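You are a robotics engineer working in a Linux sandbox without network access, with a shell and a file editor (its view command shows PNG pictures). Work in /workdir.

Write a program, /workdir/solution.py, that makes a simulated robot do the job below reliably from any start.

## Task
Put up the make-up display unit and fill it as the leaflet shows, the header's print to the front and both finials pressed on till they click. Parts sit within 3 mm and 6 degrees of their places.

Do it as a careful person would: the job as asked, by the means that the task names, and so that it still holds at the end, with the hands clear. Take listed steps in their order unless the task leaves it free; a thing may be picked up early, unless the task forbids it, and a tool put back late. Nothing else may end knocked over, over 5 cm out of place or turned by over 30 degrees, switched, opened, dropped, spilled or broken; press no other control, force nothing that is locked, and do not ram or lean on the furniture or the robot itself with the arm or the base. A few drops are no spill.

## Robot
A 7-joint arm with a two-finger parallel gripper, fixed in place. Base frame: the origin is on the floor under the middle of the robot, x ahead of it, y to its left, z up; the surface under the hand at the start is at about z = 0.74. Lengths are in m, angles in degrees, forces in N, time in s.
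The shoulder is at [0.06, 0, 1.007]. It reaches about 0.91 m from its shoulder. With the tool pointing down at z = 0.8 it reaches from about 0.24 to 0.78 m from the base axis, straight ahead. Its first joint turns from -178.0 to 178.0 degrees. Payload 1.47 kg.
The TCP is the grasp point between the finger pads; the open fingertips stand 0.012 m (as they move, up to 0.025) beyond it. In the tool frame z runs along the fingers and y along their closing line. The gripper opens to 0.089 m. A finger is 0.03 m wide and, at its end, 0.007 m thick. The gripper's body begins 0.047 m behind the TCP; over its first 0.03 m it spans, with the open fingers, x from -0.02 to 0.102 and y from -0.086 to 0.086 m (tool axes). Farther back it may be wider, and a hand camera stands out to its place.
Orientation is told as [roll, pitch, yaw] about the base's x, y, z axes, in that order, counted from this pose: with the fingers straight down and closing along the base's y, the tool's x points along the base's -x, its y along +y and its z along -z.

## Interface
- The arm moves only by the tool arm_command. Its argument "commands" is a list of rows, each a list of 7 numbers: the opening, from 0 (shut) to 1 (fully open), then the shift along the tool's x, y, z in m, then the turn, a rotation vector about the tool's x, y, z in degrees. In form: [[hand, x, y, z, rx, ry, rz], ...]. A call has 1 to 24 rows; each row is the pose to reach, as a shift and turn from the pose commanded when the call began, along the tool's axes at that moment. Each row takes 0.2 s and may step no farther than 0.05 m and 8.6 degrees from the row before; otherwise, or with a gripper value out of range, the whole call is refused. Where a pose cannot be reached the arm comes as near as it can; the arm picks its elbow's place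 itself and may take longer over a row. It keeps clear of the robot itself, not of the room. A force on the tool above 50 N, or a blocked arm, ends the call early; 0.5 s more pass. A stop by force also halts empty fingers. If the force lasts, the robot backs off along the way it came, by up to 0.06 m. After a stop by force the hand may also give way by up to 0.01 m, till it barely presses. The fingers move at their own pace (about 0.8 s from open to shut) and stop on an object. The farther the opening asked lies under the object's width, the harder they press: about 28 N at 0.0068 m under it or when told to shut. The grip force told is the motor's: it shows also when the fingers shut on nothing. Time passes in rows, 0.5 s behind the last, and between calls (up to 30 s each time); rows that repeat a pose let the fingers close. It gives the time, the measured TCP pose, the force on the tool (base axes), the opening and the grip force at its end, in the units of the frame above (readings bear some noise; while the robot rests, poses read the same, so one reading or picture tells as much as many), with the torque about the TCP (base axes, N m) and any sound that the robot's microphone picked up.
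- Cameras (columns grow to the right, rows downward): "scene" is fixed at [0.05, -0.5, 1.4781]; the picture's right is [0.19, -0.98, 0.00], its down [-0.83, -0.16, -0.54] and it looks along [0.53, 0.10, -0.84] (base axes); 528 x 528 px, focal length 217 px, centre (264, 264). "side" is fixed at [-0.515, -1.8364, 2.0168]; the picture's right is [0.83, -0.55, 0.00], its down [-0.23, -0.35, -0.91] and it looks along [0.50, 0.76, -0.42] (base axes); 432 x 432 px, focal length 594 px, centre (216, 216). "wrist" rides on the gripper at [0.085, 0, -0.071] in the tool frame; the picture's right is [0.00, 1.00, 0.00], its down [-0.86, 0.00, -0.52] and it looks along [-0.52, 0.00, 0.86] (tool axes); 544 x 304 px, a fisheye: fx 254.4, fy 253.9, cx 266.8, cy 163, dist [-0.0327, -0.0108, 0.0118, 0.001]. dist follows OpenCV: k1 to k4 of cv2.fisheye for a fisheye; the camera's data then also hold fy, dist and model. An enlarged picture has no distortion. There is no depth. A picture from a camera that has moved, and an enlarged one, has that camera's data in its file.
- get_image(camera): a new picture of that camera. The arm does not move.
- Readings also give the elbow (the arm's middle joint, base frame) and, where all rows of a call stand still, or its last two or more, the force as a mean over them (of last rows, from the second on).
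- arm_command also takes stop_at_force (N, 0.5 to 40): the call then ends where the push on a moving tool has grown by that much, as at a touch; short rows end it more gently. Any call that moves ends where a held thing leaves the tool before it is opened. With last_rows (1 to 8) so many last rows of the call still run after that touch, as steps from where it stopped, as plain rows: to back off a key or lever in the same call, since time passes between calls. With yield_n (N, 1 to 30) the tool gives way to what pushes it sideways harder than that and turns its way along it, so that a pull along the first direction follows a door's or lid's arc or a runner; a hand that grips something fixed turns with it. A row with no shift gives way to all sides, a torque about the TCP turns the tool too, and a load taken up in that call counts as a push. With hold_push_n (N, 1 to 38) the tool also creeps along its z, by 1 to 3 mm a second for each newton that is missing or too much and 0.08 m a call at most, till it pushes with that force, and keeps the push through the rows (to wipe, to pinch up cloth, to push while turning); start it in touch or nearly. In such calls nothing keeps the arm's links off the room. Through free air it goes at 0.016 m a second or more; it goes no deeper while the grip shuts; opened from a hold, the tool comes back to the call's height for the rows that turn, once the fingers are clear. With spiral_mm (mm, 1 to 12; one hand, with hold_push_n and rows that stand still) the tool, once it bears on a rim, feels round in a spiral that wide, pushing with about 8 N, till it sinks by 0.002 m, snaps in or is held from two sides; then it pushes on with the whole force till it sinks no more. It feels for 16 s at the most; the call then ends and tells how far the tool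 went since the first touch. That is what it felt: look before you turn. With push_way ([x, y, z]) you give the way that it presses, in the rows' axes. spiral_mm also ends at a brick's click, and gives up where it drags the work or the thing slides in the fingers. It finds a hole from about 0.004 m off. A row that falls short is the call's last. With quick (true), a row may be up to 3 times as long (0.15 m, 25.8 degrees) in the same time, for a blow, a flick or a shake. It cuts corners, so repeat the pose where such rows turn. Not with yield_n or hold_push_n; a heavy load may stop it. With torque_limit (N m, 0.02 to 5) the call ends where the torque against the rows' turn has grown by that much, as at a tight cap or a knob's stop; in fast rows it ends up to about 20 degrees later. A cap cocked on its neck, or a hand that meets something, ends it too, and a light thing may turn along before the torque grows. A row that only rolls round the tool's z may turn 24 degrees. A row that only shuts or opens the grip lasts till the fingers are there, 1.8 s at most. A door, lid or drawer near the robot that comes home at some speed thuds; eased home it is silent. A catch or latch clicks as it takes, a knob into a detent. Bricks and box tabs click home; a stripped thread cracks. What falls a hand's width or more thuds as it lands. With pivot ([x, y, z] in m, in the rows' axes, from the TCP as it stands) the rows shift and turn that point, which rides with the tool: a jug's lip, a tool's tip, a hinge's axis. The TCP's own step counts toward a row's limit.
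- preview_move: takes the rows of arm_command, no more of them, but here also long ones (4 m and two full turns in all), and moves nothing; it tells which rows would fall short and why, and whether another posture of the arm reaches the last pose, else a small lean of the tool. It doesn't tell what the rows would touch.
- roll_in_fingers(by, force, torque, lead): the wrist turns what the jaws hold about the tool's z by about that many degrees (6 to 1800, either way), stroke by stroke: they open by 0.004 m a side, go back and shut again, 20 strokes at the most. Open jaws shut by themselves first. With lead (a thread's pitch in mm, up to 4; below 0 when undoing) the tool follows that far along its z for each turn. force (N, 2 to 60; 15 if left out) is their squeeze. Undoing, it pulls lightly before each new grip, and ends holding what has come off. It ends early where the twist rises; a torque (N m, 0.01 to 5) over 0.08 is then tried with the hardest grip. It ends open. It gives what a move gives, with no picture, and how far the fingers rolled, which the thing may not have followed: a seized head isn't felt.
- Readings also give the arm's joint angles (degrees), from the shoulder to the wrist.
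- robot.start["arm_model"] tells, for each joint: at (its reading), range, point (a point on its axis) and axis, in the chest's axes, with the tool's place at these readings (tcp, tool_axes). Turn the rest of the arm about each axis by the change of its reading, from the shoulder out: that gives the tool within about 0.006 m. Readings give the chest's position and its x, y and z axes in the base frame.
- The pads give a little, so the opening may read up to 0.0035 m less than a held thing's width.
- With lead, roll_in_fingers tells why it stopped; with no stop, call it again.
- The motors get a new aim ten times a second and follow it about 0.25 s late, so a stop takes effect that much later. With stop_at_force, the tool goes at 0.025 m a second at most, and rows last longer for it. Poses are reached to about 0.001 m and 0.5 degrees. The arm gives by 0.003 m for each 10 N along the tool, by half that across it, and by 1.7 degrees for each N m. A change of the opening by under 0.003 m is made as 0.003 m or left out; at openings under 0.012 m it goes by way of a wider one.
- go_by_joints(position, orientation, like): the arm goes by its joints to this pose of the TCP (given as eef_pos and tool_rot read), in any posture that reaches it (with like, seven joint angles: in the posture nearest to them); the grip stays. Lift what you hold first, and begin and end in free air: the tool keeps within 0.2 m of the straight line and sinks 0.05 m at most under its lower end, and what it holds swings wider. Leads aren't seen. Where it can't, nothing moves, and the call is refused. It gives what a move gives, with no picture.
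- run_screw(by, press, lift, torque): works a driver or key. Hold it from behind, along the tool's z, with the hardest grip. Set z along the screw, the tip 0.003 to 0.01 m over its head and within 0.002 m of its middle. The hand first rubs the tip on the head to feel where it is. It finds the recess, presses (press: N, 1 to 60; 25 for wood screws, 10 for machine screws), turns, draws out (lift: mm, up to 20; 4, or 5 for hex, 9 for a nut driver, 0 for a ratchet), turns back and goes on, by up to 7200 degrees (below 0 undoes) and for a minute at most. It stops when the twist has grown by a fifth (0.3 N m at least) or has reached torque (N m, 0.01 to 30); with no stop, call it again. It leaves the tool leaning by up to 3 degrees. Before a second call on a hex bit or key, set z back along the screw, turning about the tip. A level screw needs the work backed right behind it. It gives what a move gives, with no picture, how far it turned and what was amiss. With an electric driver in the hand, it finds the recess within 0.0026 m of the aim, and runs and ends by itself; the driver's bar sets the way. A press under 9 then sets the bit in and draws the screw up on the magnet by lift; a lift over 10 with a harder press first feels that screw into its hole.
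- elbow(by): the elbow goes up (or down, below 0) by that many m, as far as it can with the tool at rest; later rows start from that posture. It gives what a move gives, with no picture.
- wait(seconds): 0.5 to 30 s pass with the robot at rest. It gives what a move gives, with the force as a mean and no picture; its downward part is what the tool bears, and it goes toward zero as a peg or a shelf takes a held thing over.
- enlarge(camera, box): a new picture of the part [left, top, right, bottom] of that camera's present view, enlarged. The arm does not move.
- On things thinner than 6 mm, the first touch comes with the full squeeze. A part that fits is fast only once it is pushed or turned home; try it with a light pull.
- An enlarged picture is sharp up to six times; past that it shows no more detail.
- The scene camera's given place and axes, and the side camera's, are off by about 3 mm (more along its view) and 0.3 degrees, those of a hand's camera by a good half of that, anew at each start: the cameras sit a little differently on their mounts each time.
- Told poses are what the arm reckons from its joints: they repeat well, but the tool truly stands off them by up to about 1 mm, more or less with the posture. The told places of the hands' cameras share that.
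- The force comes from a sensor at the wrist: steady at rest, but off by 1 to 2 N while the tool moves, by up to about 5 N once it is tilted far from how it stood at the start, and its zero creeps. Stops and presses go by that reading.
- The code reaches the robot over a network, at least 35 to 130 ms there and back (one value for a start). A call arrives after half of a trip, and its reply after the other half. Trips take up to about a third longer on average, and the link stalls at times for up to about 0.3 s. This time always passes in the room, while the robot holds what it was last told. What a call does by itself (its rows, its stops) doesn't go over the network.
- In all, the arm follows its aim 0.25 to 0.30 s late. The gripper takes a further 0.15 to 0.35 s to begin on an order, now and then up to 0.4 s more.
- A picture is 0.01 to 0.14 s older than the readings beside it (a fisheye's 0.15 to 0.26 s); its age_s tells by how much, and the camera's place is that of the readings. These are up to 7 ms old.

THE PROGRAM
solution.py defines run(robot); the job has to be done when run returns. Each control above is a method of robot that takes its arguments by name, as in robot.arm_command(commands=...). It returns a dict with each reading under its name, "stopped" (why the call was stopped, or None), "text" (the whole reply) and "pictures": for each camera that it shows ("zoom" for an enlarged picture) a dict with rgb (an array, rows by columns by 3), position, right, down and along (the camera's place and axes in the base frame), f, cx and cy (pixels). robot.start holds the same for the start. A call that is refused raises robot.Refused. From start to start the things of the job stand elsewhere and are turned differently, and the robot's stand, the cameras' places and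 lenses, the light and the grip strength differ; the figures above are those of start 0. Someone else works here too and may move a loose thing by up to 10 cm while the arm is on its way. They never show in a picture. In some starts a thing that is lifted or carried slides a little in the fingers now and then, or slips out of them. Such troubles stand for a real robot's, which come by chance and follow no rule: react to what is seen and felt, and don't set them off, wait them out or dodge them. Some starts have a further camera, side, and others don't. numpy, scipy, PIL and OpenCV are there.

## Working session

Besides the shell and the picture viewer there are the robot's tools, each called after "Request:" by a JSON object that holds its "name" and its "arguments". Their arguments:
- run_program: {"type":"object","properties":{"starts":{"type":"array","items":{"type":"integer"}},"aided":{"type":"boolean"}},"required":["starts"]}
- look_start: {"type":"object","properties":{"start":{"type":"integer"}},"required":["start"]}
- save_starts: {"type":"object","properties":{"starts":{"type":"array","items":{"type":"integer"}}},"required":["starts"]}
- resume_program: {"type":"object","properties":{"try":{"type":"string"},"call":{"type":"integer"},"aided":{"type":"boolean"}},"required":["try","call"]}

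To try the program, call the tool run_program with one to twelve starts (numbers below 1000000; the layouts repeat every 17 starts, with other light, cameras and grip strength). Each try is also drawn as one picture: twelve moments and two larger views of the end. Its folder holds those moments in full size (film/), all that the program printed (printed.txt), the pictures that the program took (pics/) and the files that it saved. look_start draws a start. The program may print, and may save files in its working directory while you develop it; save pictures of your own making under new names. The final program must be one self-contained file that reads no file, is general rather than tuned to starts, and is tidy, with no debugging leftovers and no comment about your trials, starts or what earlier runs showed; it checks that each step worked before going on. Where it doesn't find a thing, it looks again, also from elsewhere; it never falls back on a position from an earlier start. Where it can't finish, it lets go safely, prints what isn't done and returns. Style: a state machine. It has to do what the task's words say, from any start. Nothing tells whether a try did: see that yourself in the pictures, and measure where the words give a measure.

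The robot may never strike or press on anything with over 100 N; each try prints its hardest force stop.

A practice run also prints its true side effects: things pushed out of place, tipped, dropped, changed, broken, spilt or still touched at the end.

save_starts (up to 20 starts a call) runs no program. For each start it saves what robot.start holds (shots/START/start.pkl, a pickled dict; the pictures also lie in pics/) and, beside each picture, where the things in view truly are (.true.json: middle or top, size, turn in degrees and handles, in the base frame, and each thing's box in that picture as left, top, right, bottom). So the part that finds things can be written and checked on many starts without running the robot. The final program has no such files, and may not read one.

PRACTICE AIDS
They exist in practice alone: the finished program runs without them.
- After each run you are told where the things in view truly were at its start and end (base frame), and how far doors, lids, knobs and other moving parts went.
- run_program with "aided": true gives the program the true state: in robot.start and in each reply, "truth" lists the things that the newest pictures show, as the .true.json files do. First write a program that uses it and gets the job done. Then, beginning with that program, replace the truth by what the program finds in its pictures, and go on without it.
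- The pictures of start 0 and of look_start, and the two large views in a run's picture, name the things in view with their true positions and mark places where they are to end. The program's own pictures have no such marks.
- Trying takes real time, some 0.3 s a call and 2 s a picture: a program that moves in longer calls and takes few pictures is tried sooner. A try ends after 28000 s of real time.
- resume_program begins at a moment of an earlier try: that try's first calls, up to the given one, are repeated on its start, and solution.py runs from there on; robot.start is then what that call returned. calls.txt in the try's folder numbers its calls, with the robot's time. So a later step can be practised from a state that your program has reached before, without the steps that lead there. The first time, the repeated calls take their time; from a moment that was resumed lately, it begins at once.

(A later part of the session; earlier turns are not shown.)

View /workdir/v/a.png

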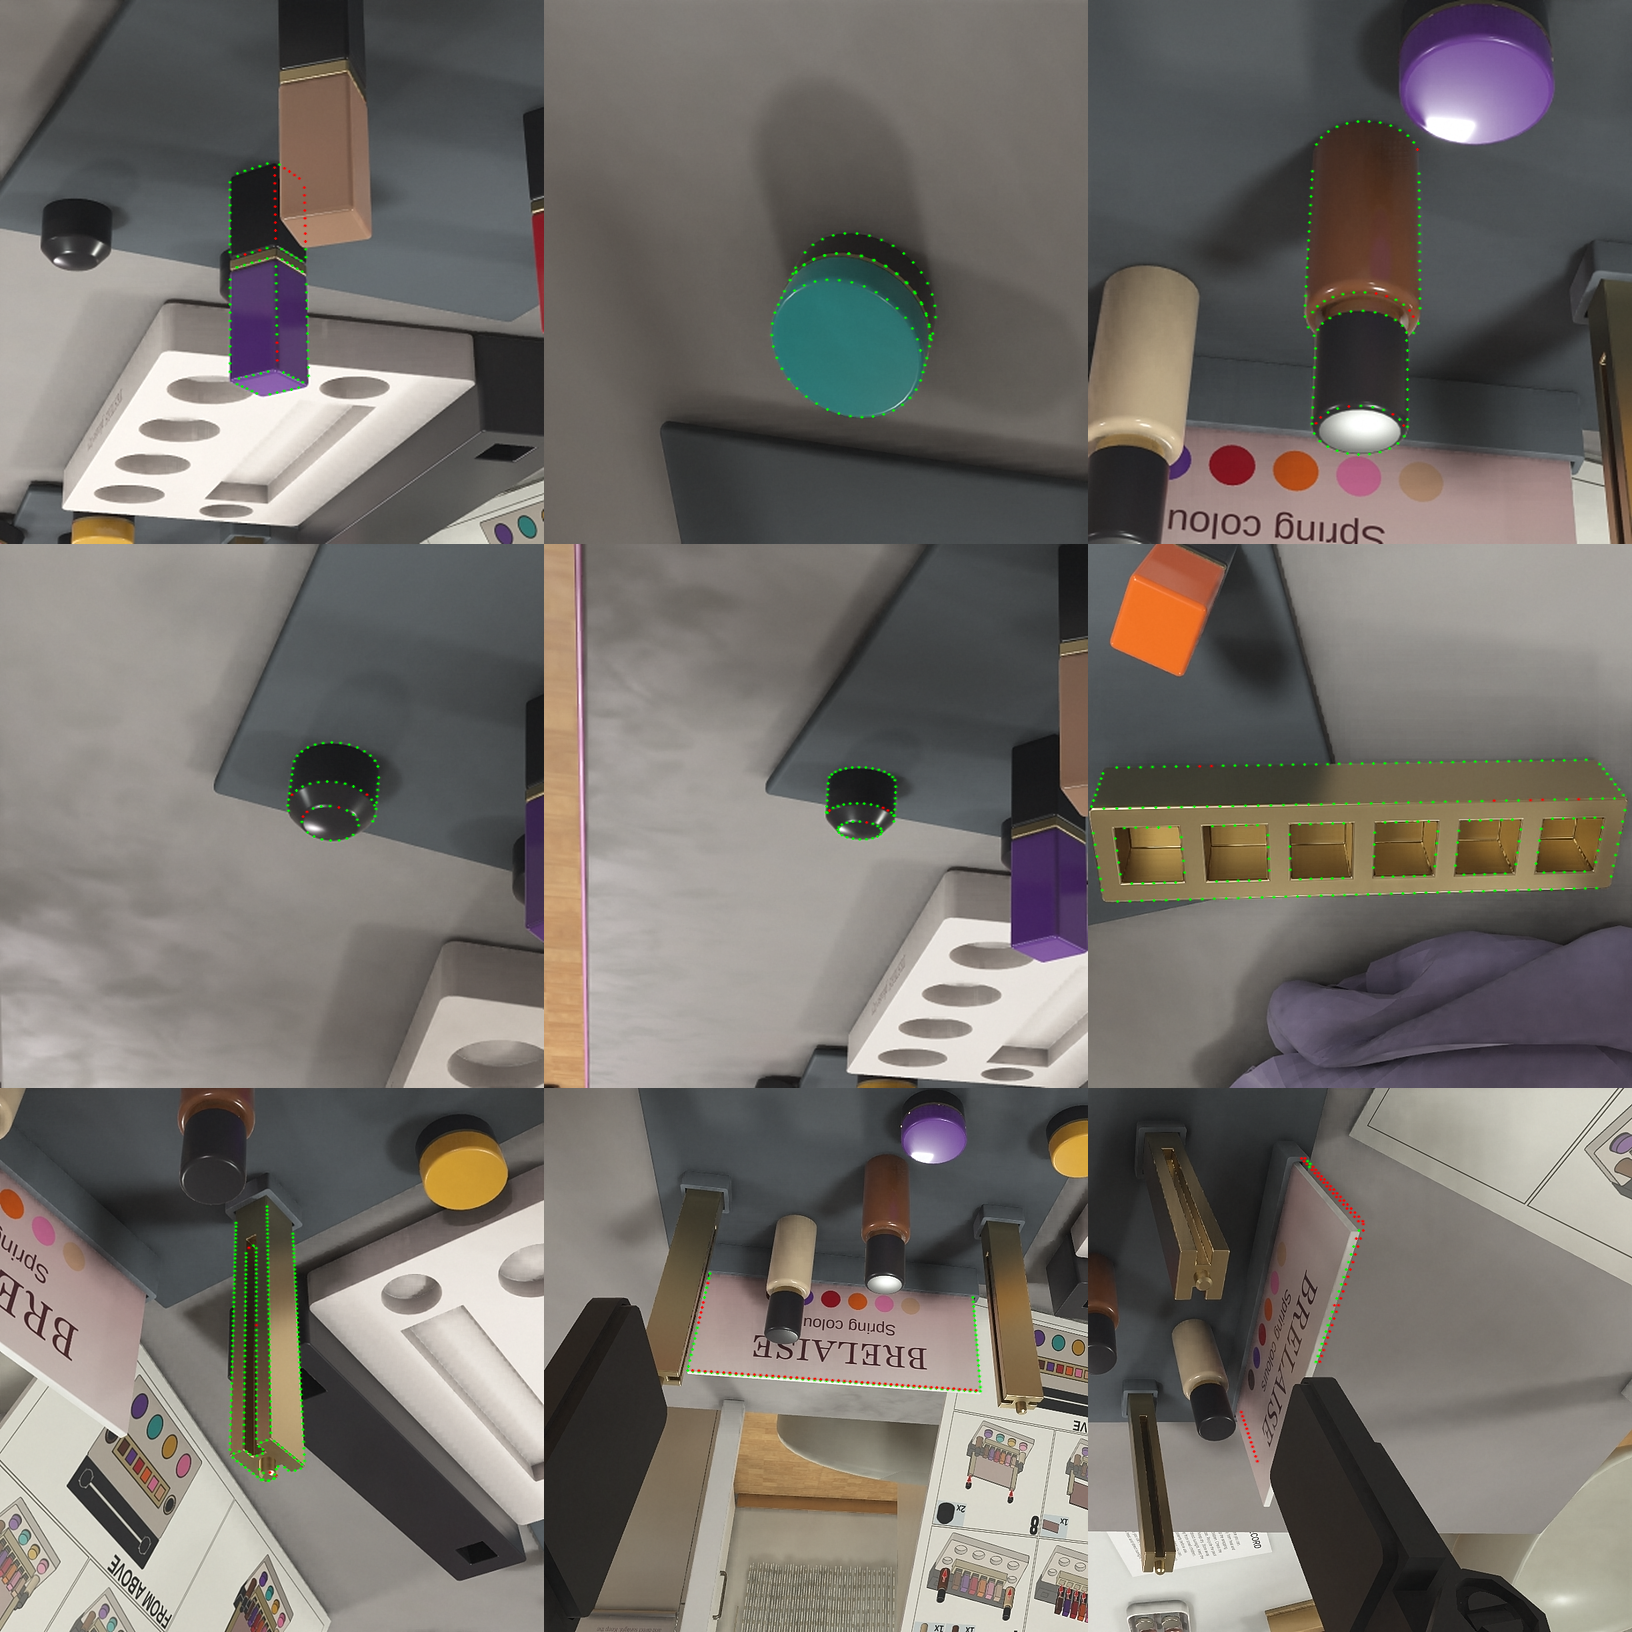

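```bash
cd /workdir && ls -la . src dev runs && wc -l src/*.py dev/*.py && cat src/10_geometry.py src/20_shapes.py
```

```text
.:
total 76
drwxr-xr-x  9 agent agent  4096 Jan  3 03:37 .
drwxr-xr-x 22 root  root   4096 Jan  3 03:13 ..
-rw-r--r--  1 agent agent   269 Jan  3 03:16 crop.py
drwxr-xr-x  2 agent agent  4096 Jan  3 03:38 dev
drwxr-xr-x  2 agent agent  4096 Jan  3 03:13 pics
drwxr-xr-x  9 agent agent  4096 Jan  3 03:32 runs
drwxr-xr-x 19 agent agent  4096 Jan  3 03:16 shots
-rw-r--r--  1 agent agent  6451 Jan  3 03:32 solution.py
drwxr-xr-x  2 agent agent  4096 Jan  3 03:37 src
drwxr-xr-x  3 agent agent  4096 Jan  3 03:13 start0
-rw-r--r--  1 agent agent 26573 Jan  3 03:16 truth_all.txt
drwxr-xr-x  2 agent agent  4096 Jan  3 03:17 v

dev:
total 48
drwxr-xr-x 2 agent agent 4096 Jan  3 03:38 .
drwxr-xr-x 9 agent agent 4096 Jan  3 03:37 ..
-rw-r--r-- 1 agent agent 4012 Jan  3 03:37 calib.py
-rw-r--r-- 1 agent agent 3841 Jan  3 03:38 calib2.py
-rw-r--r-- 1 agent agent 1161 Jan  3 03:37 common.py
-rw-r--r-- 1 agent agent 1169 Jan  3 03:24 grid.py
-rw-r--r-- 1 agent agent 4463 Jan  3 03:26 lib0.py
-rw-r--r-- 1 agent agent 4729 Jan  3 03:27 lib1.py
-rw-r--r-- 1 agent agent  468 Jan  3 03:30 mos.py
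-rw-r--r-- 1 agent agent  278 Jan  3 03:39 mount0.pkl

runs:
total 36
drwxr-xr-x 9 agent agent 4096 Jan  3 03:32 .
drwxr-xr-x 9 agent agent 4096 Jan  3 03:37 ..
drwxr-xr-x 4 agent agent 4096 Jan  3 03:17 002_start0
drwxr-xr-x 4 agent agent 4096 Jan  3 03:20 003_start0
drwxr-xr-x 4 agent agent 4096 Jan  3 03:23 004_start0
drwxr-xr-x 4 agent agent 4096 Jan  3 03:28 005_start4
drwxr-xr-x 4 agent agent 4096 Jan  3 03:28 005_start5
drwxr-xr-x 4 agent agent 4096 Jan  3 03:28 005_start8
drwxr-xr-x 4 agent agent 4096 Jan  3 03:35 006_start0

src:
total 28
drwxr-xr-x 2 agent agent 4096 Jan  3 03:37 .
drwxr-xr-x 9 agent agent 4096 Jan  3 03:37 ..
-rw-r--r-- 1 agent agent 2729 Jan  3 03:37 10_geometry.py
-rw-r--r-- 1 agent agent 6823 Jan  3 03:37 20_shapes.py
-rw-r--r-- 1 agent agent 8175 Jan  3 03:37 30_view.py
   93 src/10_geometry.py
  126 src/20_shapes.py
  181 src/30_view.py
   58 dev/calib.py
   48 dev/calib2.py
   19 dev/common.py
   20 dev/grid.py
   79 dev/lib0.py
   71 dev/lib1.py
    8 dev/mos.py
  703 total
"""Puts up the make-up display unit and fills it as the leaflet shows.

Every thing on the table has a shape model. Things are found by colour in
several pictures of the wrist camera and placed exactly by fitting the model's
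edges. Grasps and routes are planned against those models, and a state machine
takes the parts through the leaflet's steps, checking each one by eye.
"""
from collections import namedtuple

import cv2
import numpy as np
from scipy import ndimage
from scipy.spatial.transform import Rotation

# ------------------------------------------------------------------ geometry
# Poses are 4 x 4 matrices, lengths are in m, angles in degrees.

MM = 0.001
X, Y, Z = np.eye(3)


def unit(v):
    v = np.asarray(v, float)
    return v / np.maximum(np.linalg.norm(v, axis=-1, keepdims=True), 1e-12)


def dot(a, b):
    return np.sum(a * b, axis=-1)


def pose(place=(0, 0, 0), axes=None):
    place = np.asarray(place, float)
    axes = np.eye(3) if axes is None else np.asarray(axes, float)
    out = np.zeros(np.broadcast_shapes(place.shape[:-1], axes.shape[:-2]) + (4, 4))
    out[..., :3, :3], out[..., :3, 3], out[..., 3, 3] = axes, place, 1
    return out


def turn(vector):
    """The pose that turns by a rotation vector."""
    return pose(axes=Rotation.from_rotvec(vector, degrees=True).as_matrix())


def turn_of(frame):
    return Rotation.from_matrix(frame[..., :3, :3]).as_rotvec(degrees=True)


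def inverse(frame):
    axes = np.swapaxes(frame[..., :3, :3], -1, -2)
    return pose(-np.einsum("...ij,...j->...i", axes, frame[..., :3, 3]), axes)


def apply(frame, points):
    """Points (n, 3) carried by one pose, or by each of several."""
    return points @ np.swapaxes(frame[..., :3, :3], -1, -2) + frame[..., None, :3, 3]


def place_of(frame):
    return frame[..., :3, 3]


def shifted(frame, by):
    return pose(by) @ frame


def heading(angle):
    angle = np.radians(angle)
    return np.stack([np.cos(angle), np.sin(angle), 0 * angle], axis=-1)


def bearing(v):
    return np.degrees(np.arctan2(v[..., 1], v[..., 0]))


def angle_between(a, b):
    return np.degrees(np.arccos(np.clip(dot(unit(a), unit(b)), -1, 1)))


def swing(a, b):
    """The shortest turn that takes direction a to direction b."""
    return unit(np.cross(a, b)) * angle_between(a, b)[..., None]


def apart(a, b):
    """How far two poses lie apart: (distance, angle)."""
    return (np.linalg.norm(place_of(a) - place_of(b), axis=-1),
            np.linalg.norm(turn_of(inverse(a) @ b), axis=-1))


def spread(half, step):
    """Evenly spread values inside -half..half, about one step apart."""
    count = max(1, int(round(2 * half / step + 0.01)))
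    return ((np.arange(count) + 0.5) / count * 2 - 1) * half


# -------------------------------------------------------------------- shapes

Solid = namedtuple("Solid", "centre half round bevel paint")


class Shape:
    """Solids and edges of a thing, given in mm. Its origin is mid-foot, z is up."""

    def __init__(self, kind, step, symmetry):
        self.kind, self.step = kind, step * MM
        self.symmetry = symmetry  # equal turns about z; 0 for a round thing
        self.solids, self.tubes, self._edges = [], [], []

    def _edge(self, points, tangents, first, second, bevel, weight):
        """Edge points with the normals of the two faces that meet there."""
        self._edges.append(np.hstack([
            np.broadcast_to(a, (len(points), np.shape(a)[-1]))
            for a in (points, tangents, first, second, [bevel * MM], [weight])]))

    def line(self, middle, tangent, half, first, second, bevel=0.0, weight=1.0):
        points = np.multiply(middle, MM) + spread(half * MM, self.step)[:, None] * tangent
        self._edge(points, tangent, first, second, bevel, weight)

    def ring(self, centre, radius, first, second, bevel=0.0, weight=1.0):
        """A level circle; the faces' normals are given as (outward, upward)."""
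        out = heading(spread(180, np.degrees(self.step / (abs(radius) * MM))))
        self._edge((np.array(centre) + radius * out) * MM, np.cross(Z, out),
                   unit(first[0] * out + first[1] * Z), unit(second[0] * out + second[1] * Z),
                   bevel, weight)

    def frame(self, centre, size, first, second, bevel=0.0, weight=1.0, corner=1.5):
        """A level rectangle; the faces' normals are given as (outward, upward)."""
        for i, along in ((0, Y), (1, X)):
            for out in (np.eye(3)[i], -np.eye(3)[i]):
                self.line(np.array(centre) + out * size[i] / 2, along, size[1 - i] / 2 - corner,
                          unit(first[0] * out + first[1] * Z), unit(second[0] * out + second[1] * Z),
                          bevel, weight)

    def solid(self, size, span, paint=None, at=(0, 0), bevel=0.0, round=False):
        self.solids.append(Solid(np.array([*at, np.mean(span)]) * MM,
                                 np.array([*size, span[1] - span[0]]) * MM / 2,
                                 round, bevel * MM, paint))

    def box(self, size, span, paint, at=(0, 0), bevel=0.5, corner=None, top=1.0, foot=0.5):
        corner = bevel if corner is None else corner
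        self.solid(size, span, paint, at, corner)
        for sx in (-1, 1):
            for sy in (-1, 1):
                self.line([at[0] + sx * size[0] / 2, at[1] + sy * size[1] / 2, np.mean(span)], Z,
                          (span[1] - span[0]) / 2 - bevel - 0.5, sx * X, sy * Y, corner)
        for z, up, weight in ((span[1], 1, top), (span[0], -1, foot)):
            if weight:
                self.frame([*at, z], size, (1, 0), (0, up), bevel, weight, corner + 1)

    def cylinder(self, diameter, span, paint, bevel=0.5, top=1.0, foot=0.5):
        self.solid((diameter, diameter), span, paint, bevel=bevel, round=True)
        half = (span[1] - span[0]) / 2 - bevel
        self.tubes.append((diameter / 2 * MM, np.mean(span) * MM + spread(half * MM, self.step)))
        for z, up, weight in ((span[1], 1, top), (span[0], -1, foot)):
            if weight:
                self.ring([0, 0, z], diameter / 2, (1, 0), (0, up), bevel, weight)

    def done(self):
        self.edges = np.vstack(self._edges) if self._edges else np.zeros((0, 14))
        self.centres = np.array([s.centre for s in self.solids])
        self.halves = np.array([s.half for s in self.solids])
        self.rounds = np.array([s.round for s in self.solids])
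        self.bevels = np.array([s.bevel for s in self.solids])
        low, high = (self.centres - self.halves).min(0), (self.centres + self.halves).max(0)
        self.middle, self.radius = (low + high) / 2, np.linalg.norm(high - low) / 2
        self.height = high[2]
        return self

    def outline(self, eye):
        """Edge points as seen from eye (own axes): points, tangents, weights."""
        points, tangents, first, second = np.split(self.edges[:, :12], 4, axis=1)
        bevel, weight = self.edges[:, 12:13], self.edges[:, 13]
        sight = unit(eye - points)
        facing = np.stack([dot(first, sight), dot(second, sight)])
        crease = facing.min(0) > 0
        diagonal = unit(first + second)
        across = unit(np.cross(tangents, sight))
        across *= np.sign(dot(across, diagonal))[:, None]
        points = points + bevel * (np.where(crease[:, None], diagonal, across) - first - second)
        soft = crease & (dot(first, second) < 0.99)
        weight = weight * (facing.max(0) > 0.08)
        weight = np.where(soft, weight * (facing.min(0) > 0.15) * 0.5 / (1 + bevel[:, 0] / MM), weight)
        parts = [(points, tangents, weight)]
        for radius, heights in self.tubes:
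            off = np.hypot(*eye[:2])
            for side in (-1, 1):
                out = heading(bearing(eye) + side * np.degrees(np.arccos(radius / max(off, radius))))
                parts.append((radius * out + heights[:, None] * Z, np.tile(Z, (len(heights), 1)),
                              np.full(len(heights), float(off > 0.15 * abs(eye[2])))))
        return [np.concatenate(column) for column in zip(*parts)]

    def blocks(self, eye, points, grow):
        """Which points (own axes) this shape hides from the eye."""
        start = (eye - self.centres)[:, None]
        way = points - eye + 1e-9
        half = self.halves[:, None] + grow
        a, b = (-half - start) / way, (half - start) / way
        enter, leave = np.minimum(a, b), np.maximum(a, b)
        if self.rounds.any():
            k = self.rounds
            flat = dot(way[:, :2], way[:, :2])
            mid = -dot(start[k][..., :2], way[:, :2]) / flat
            room = mid ** 2 - (dot(start[k][..., :2], start[k][..., :2]) - half[k][..., 0] ** 2) / flat
            reach = np.where(room > 0, np.sqrt(np.abs(room)), -1.0)
            enter[k, :, :2], leave[k, :, :2] = (mid - reach)[..., None], (mid + reach)[..., None]
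        enter, leave = enter.max(-1), leave.min(-1)
        return ((enter < leave) & (enter < 1) & (leave > 0)).any(0)

    def distance(self, points):
        """Distance of points (own axes) from the shape; below 0 inside it."""
        best = np.full(points.shape[:-1], np.inf, points.dtype)
        for s in self.solids:
            d = np.abs(points - s.centre.astype(points.dtype))
            if s.round:
                d = np.stack([np.hypot(d[..., 0], d[..., 1]), d[..., 2]], -1)
            d -= (s.half[1:] if s.round else s.half).astype(points.dtype)
            outside = np.maximum(d, 0)
            best = np.minimum(best, np.sqrt(dot(outside, outside)) + np.minimum(d.max(-1), 0))
        return best
```

```bash
cd /workdir && cat src/30_view.py dev/common.py dev/lib1.py
```

```text
# ------------------------------------------------------- the hand and its eye

FULL_OPENING = 0.089
CAMERA_MOUNT = pose([0.0851, 0.0006, -0.0704],
                    np.column_stack([Y, unit([-0.856, 0, -0.517]), unit([-0.517, 0, 0.856])]))


def fingertip(opening):
    """How far the fingertips stand beyond the TCP at this opening."""
    return np.sqrt(0.056 ** 2 - (opening / 2 - 0.0085) ** 2) - 0.031


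def hand_shape(opening, with_camera=True):
    hand = Shape("hand", 5, 1)
    h, t = opening / 2 / MM, fingertip(opening) / MM

    def block(x, y, z):
        hand.solid((x[1] - x[0], abs(y[1] - y[0])), z, at=(np.mean(x), np.mean(y)))

    for s in (-1, 1):
        block((-15.5, 15.5), (s * h, s * (h + 7.3)), (t - 40, t - 2))
        block((-13.5, 13.5), (s * h, s * (h + 7.3)), (t - 10, t))
        block((-9, 9), (s * (h + 7), s * (h + 13.5)), (t - 42, t - 8))
        block((-14.5, 14.5), (s * (h + 2), s * (h + 18)), (-60, t - 39))
        block((-10, 10), (s * (h + 10), s * (h + 32)), (-70, t - 47))
        block((-8, 8), (s * (h + 20), s * min(h + 51, 87)), (-80, t - 60))
    block((-24, 31), (-52, 52), (-65, -47))
    if with_camera:
        block((-31, 34), (-52, 52), (-100, -65))
        block((-40, 40), (-50, 50), (-300, -100))
        block((-53, -30), (-18, 18), (-122, -82))
        block((73, 109), (-17, 17), (-98, -64))
        block((35, 85), (-10, 10), (-122, -85))
    return hand.done()


class View:
    """A picture of the wrist camera, with the tool's pose when it was taken."""

    def __init__(self, picture, opening, mount):
        self.rgb = picture["rgb"]
        self.focal = np.array([picture["f"], picture.get("fy", picture["f"])])
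        self.centre = np.array([picture["cx"], picture["cy"]]) - 0.5
        self.fisheye = picture.get("dist") if picture.get("model") == "fisheye" else None
        axes = np.column_stack([picture["right"], picture["down"], picture["along"]])
        told = pose(picture["position"], Rotation.from_matrix(axes).as_matrix())
        self.tool = told @ inverse(CAMERA_MOUNT)
        self.camera = self.tool @ mount
        self.hand = hand_shape(opening, with_camera=False)
        self.shade = cv2.GaussianBlur(np.log(self.rgb.astype(np.float32) + 40), (0, 0), 0.7)

    @property
    def eye(self):
        return place_of(self.camera)

    def project(self, points):
        p = (points - self.eye) @ self.camera[:3, :3]
        if self.fisheye is None:
            scale = 1 / np.maximum(p[..., 2], 1e-4)
        else:
            r = np.hypot(p[..., 0], p[..., 1]) + 1e-9
            a = np.arctan2(r, p[..., 2])
            scale = a * np.polyval([*self.fisheye[::-1], 1], np.minimum(a, 1.5) ** 2) / r
        return self.centre + self.focal * p[..., :2] * scale[..., None]

    def rays(self, pixels):
        p = (pixels - self.centre) / self.focal
        if self.fisheye is None:
            ahead = np.ones(p.shape[:-1])
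        else:
            bent = a = np.linalg.norm(p, axis=-1) + 1e-9
            for _ in range(6):
                a = bent / np.polyval([*self.fisheye[::-1], 1], a ** 2)
            ahead = bent / np.tan(a)
        return unit(np.concatenate([p, ahead[..., None]], -1)) @ self.camera[:3, :3].T

    def inside(self, pixels, border=3):
        ok = ((pixels > border) & (pixels < np.array(self.rgb.shape[1::-1]) - 1 - border)).all(-1)
        if self.fisheye is not None:
            ok &= np.linalg.norm(pixels - self.centre, axis=-1) < self.focal[0]
        return ok

    def hidden(self, points, things, grow=0.0):
        """Which points the hand or one of the things hides."""
        out = np.zeros(len(points), bool)
        if not len(points):
            return out
        way = unit(points - self.eye)
        for shape, frame, margin in [(self.hand, self.tool, 1.5 * MM)] + [
                (t.shape, t.pose, grow) for t in things]:
            to = apply(frame, shape.middle[None])[0] - self.eye
            near = ~out & (dot(to, to) - np.maximum(way @ to, 0) ** 2 < (shape.radius + 0.003) ** 2)
            if near.any():
                back = inverse(frame)
                out[near] = shape.blocks(apply(back, self.eye[None])[0], apply(back, points[near]), margin)
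        return out

    def sample(self, image, pixels):
        flat = pixels.reshape(-1, 2).astype(np.float32)
        rows = -(-len(flat) // 1024)
        grid = np.resize(flat, (rows, 1024, 2))
        values = cv2.remap(image, grid, None, cv2.INTER_LINEAR, borderMode=cv2.BORDER_REPLICATE)
        return values.reshape(rows * 1024, -1)[:len(flat)].reshape(pixels.shape[:-1] + image.shape[2:])


class Thing:
    def __init__(self, name, shape, frame, paint=None):
        self.name, self.shape, self.pose, self.paint = name, shape, frame, paint

    def at(self, frame):
        return Thing(self.name, self.shape, frame, self.paint)

    @property
    def middle(self):
        return apply(self.pose, self.shape.middle[None])[0]

    @property
    def tilt(self):
        return float(angle_between(self.pose[:3, 2], Z))


# -------------------------------------------------------------- edge fitting

Match = namedtuple("Match", "index points normals offsets strength weight pixel")


def visible_outline(view, thing, others):
    """Indices of the thing's outline points that this view shows."""
    points, _, weight = thing.shape.outline(apply(inverse(thing.pose), view.eye[None])[0])
    world = apply(thing.pose, points)
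    index = np.flatnonzero((weight > 0) & view.inside(view.project(world)))
    lifted = world[index] + unit(view.eye - world[index]) * 2.5 * MM
    keep = ~view.hidden(lifted, others)
    back = inverse(thing.pose)
    keep &= ~thing.shape.blocks(apply(back, view.eye[None])[0], apply(back, lifted),
                                -0.3 * MM - 0.3 * thing.shape.bevels[:, None, None])
    return index[keep]


def match_edges(view, thing, index, reach):
    """Looks across each outline point for the picture's edge, up to reach away.

    Each match says that the point has to move by its offset along its normal.
    """
    points, tangents, weight = thing.shape.outline(apply(inverse(thing.pose), view.eye[None])[0])
    points, tangents = apply(thing.pose, points[index]), tangents[index] @ thing.pose[:3, :3].T
    normals = unit(np.cross(tangents, points - view.eye))
    here = view.project(points)
    along = view.project(points + tangents * MM) - here
    across = unit(along)[:, ::-1] * [1, -1]
    gain = dot(view.project(points + normals * MM) - here, across) / MM
    across, gain = across * np.sign(gain)[:, None], np.maximum(np.abs(gain), 1.0)
    stride = np.maximum(reach * gain / 10, 0.5)
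    steps = np.arange(-12, 13)
    slide = np.array([-1, 0, 1]) * min(thing.shape.step / 3, 1.5 * MM) / MM
    pixels = (here[:, None, None] + (stride[:, None] * steps)[..., None, None] * across[:, None, None]
              + slide[:, None] * along[:, None, None])
    profile = view.sample(view.shade, pixels).mean(2)
    change = np.linalg.norm(profile[:, 2:] - profile[:, :-2], axis=-1) / np.minimum(stride, 1.5)[:, None]
    before, middle, after = change[:, :-2], change[:, 1:-1], change[:, 2:]
    away = steps[2:-2] * stride[:, None] / np.maximum(reach * gain, 1.5)[:, None]
    merit = (middle >= before) * (middle >= after) * middle / (middle + 0.3) * np.exp(-1.2 * away ** 2)
    best = merit.argmax(1)
    rows = np.arange(len(best))
    a, b, c = before[rows, best], middle[rows, best], after[rows, best]
    shift = steps[2:-2][best] + np.clip(0.5 * (a - c) / np.minimum(a - 2 * b + c, -1e-6), -0.5, 0.5)
    strength = (merit[rows, best] > 0) * b ** 2 / (b ** 2 + 0.09 ** 2)
    return Match(index, points, normals, shift * stride / gain, strength, weight[index], 1 / gain)


def match_weights(match, scale):
    scale = np.maximum(scale, 0.7 * match.pixel)
    return (match.weight * match.strength / (1 + (match.offsets / scale) ** 2) ** 2
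            / ((0.3 * MM) ** 2 + (0.6 * match.pixel) ** 2))


def nudged(frame, step, about):
    """The pose after a shift step[:3] and a turn step[3:] (radians) about a point."""
    return pose(about + step[:3]) @ turn(np.degrees(step[3:])) @ pose(-about) @ frame
import pickle,glob,os,sys,time,json
_g=globals()
for f in sorted(glob.glob('/workdir/src/*.py')): exec(compile(open(f).read(),f,'exec'),_g)
np.set_printoptions(precision=4,suppress=True,linewidth=200)
def overlay(view,things,others=(),scale=1,reach=None):
    im=cv2.resize(view.rgb,None,fx=scale,fy=scale,interpolation=cv2.INTER_CUBIC).copy()
    for t in things:
        idx=visible_outline(view,t,[o for o in list(things)+list(others) if o is not t])
        if not len(idx): continue
        m=match_edges(view,t,idx,reach or 0.001)
        for p,w,s,o,px in zip(view.project(m.points),m.weight,m.strength,m.offsets,m.pixel):
            good=s>0.3 and abs(o)<max(0.0006,px)
            cv2.circle(im,tuple(int(round(x*16)) for x in (p+0.5)*scale-0.5),int(12*max(1,scale*0.7)),(0,255,0) if good else (255,0,0),-1,cv2.LINE_AA,4)
    return im
def sheet(ims,path,cols=3):
    H=max(i.shape[0] for i in ims); W=max(i.shape[1] for i in ims); rows=-(-len(ims)//cols)
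    M=np.zeros((H*rows,W*min(cols,len(ims)),3),np.uint8)
    for j,i in enumerate(ims): M[H*(j//cols):H*(j//cols)+i.shape[0],W*(j%cols):W*(j%cols)+i.shape[1]]=i
    cv2.imwrite(path,M[...,::-1])
import numpy as np, cv2, pickle, time
from scipy.spatial.transform import Rotation as Rot
R0=np.diag([-1.,1,-1]); UP=np.array([0,0,1.]); S=np.array([0.06,0,1.007])
CAMP=np.array([0.085,0,-0.071]); CAMR=np.array([[0,1.,0],[-.8555,0,-.5178],[-.5178,0,.8555]]).T
def unit(v): v=np.asarray(v,float); return v/np.maximum(np.linalg.norm(v,axis=-1,keepdims=True),1e-12)
def rpy2R(r): return Rot.from_euler('xyz',r,degrees=True).as_matrix()@R0
def R2rpy(R): return Rot.from_matrix(R@R0).as_euler('xyz',degrees=True)
def rz(a): return Rot.from_rotvec([0,0,a]).as_matrix()
def joints(p,R):
    z=R[...,2]; F=p-0.247*z-S; a5=unit(F*[1,1,0])
    L1,L2=np.hypot(.293,.0525),np.hypot(.3425,.0775); b1,b2=np.arctan2(.0525,.293),np.arctan2(.0775,.3425)
    for _ in range(12):
        u=unit(a5-np.sum(a5*z,-1,keepdims=True)*z); W=F-0.076*u
        d=np.linalg.norm(W,axis=-1); r=np.hypot(W[...,0],W[...,1]); q1=np.arctan2(W[...,1],W[...,0])
        q2=np.arctan2(r,W[...,2])-np.arccos(np.clip((L1*L1+d*d-L2*L2)/(2*L1*d),-1,1))-b1
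        q4=np.arccos(np.clip((d*d-L1*L1-L2*L2)/(2*L1*L2),-1,1))+b1+b2
        a5=np.stack([np.sin(q2+q4)*np.cos(q1),np.sin(q2+q4)*np.sin(q1),np.cos(q2+q4)],-1)
    a6=unit(np.cross(a5,z)); a4=np.stack([-np.sin(q1),np.cos(q1),0*q1],-1)
    q5=np.arctan2(np.sum(np.cross(a4,a6)*a5,-1),np.sum(a4*a6,-1)); q6=np.arccos(np.clip(np.sum(a5*z,-1),-1,1))
    q7=np.arctan2(-np.sum(u*R[...,1],-1),np.sum(u*R[...,0],-1))
    return np.degrees(np.stack([q1,q2,0*q1,q4,q5,q6,q7],-1)),d
def split(p,R):
    z=R[:,2]; ax=np.cross(-UP,z); t=unit(ax)*np.arctan2(np.linalg.norm(ax),-z[2])
    Q=Rot.from_rotvec(-t).as_matrix()@R; az=np.arctan2(p[1],p[0]-S[0])
    return t,az+(np.arctan2(-Q[0,1],Q[1,1])-az)%(2*np.pi)
def between(p0,Ra,p1,Rb,step=0.045,turn=8):
    t0,y0=split(p0,Ra); t1,y1=split(p1,Rb)
    n=max(1,int(np.ceil(max(np.linalg.norm(p1-p0)/step,np.degrees(np.linalg.norm(t1-t0)+abs(y1-y0))/turn))))
    s=np.arange(1,n+1)[:,None]/n
    return p0+s*(p1-p0),(Rot.from_rotvec(t0+s*(t1-t0))*Rot.from_rotvec((y0+s*(y1-y0))*UP)).as_matrix()@R0
def project(c,P):
    d=np.asarray(P,float)-c['position']
    x,y,z=d@c['right'],d@c['down'],d@c['along']
    if c.get('model')=='fisheye':
        r=np.hypot(x,y)+1e-12; th=np.arctan2(r,z); k=c['dist']
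        td=th*(1+k[0]*th**2+k[1]*th**4+k[2]*th**6+k[3]*th**8)
        return np.stack([c['cx']+c['f']*td*x/r,c['cy']+c['fy']*td*y/r],-1)
    return np.stack([c['cx']+c['f']*x/z,c['cy']+c['f']*y/z],-1)
def campose(C,T,head):
    """tool pose with the camera at C looking at T; head: direction of picture's up"""
    al=unit(np.array(T)-C); h=np.array([np.cos(head),np.sin(head),0]); dn=-unit(h-(h@al)*al)
    R=np.stack([np.cross(dn,al),dn,al],1)@CAMR.T
    return np.array(C)-R@CAMP,R
class Arm:
    def __init__(s,robot):
        s.r=robot; s.last=robot.start; s.hand=1.0; s.sync(); s.log=[]; s.out={}
    def sync(s):
        s.p=np.array(s.last['eef_pos']); s.R=rpy2R(s.last['tool_rot'])
    def rows(s,P,RR,**kw):
        for i in range(0,len(P),24):
            rows=[[s.hand,*map(float,s.R.T@(p-s.p)),*map(float,Rot.from_matrix(s.R.T@R).as_rotvec(degrees=True))] for p,R in zip(P[i:i+24],RR[i:i+24])]
            s.last=s.r.arm_command(commands=rows,**kw); s.p,s.R=P[i:i+24][-1],RR[i:i+24][-1]
            e=np.array(s.last['eef_pos'])-s.p; er=Rot.from_matrix(rpy2R(s.last['tool_rot'])@s.R.T).as_rotvec(degrees=True)
            s.log.append((s.p,s.R,e,er,s.last['joint angles'],joints(s.p,s.R),s.last['text']))
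            if s.last['stopped'] or np.linalg.norm(e)>0.004 or np.linalg.norm(er)>2: s.sync(); return False
        return True
    def move(s,p,R=None,hand=None,rest=1,**kw):
        if hand is not None: s.hand=hand
        P,RR=between(s.p,s.R,np.array(p,float),s.R if R is None else R)
        return s.rows(np.concatenate([P]+[P[-1:]]*rest),np.concatenate([RR]+[RR[-1:]]*rest),**kw)
    def jump(s,p,R):
        q,d=joints(np.array(p),R)
        s.last=s.r.go_by_joints(position=[float(x) for x in p],orientation=[float(x) for x in R2rpy(R)],like=[float(x) for x in q]); s.p,s.R=np.array(p,float),R
    def keep(s,name,c,r):
        c['tcp']=np.array(s.last['eef_pos']); c['R']=rpy2R(s.last['tool_rot']); c['w']=s.last['gripper_width']; c['truth']=r.get('truth'); s.out[name]=c; return c
    def wide(s,name):
        r=s.r.get_image(camera='wrist'); return s.keep(name,r['pictures']['wrist'],r)
    def zoom(s,name,P,half):
        c=dict(s.r.start['pictures']['wrist']); c['position']=s.p+s.R@CAMP; c['right'],c['down'],c['along']=(s.R@CAMR).T
        u,v=project(c,P); u=int(np.clip(u,half,544-half)); v=int(np.clip(v,half,304-half))
        r=s.r.enlarge(camera='wrist',box=[u-half,v-half,u+half,v+half]); return s.keep(name,r['pictures']['zoom'],r)
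```

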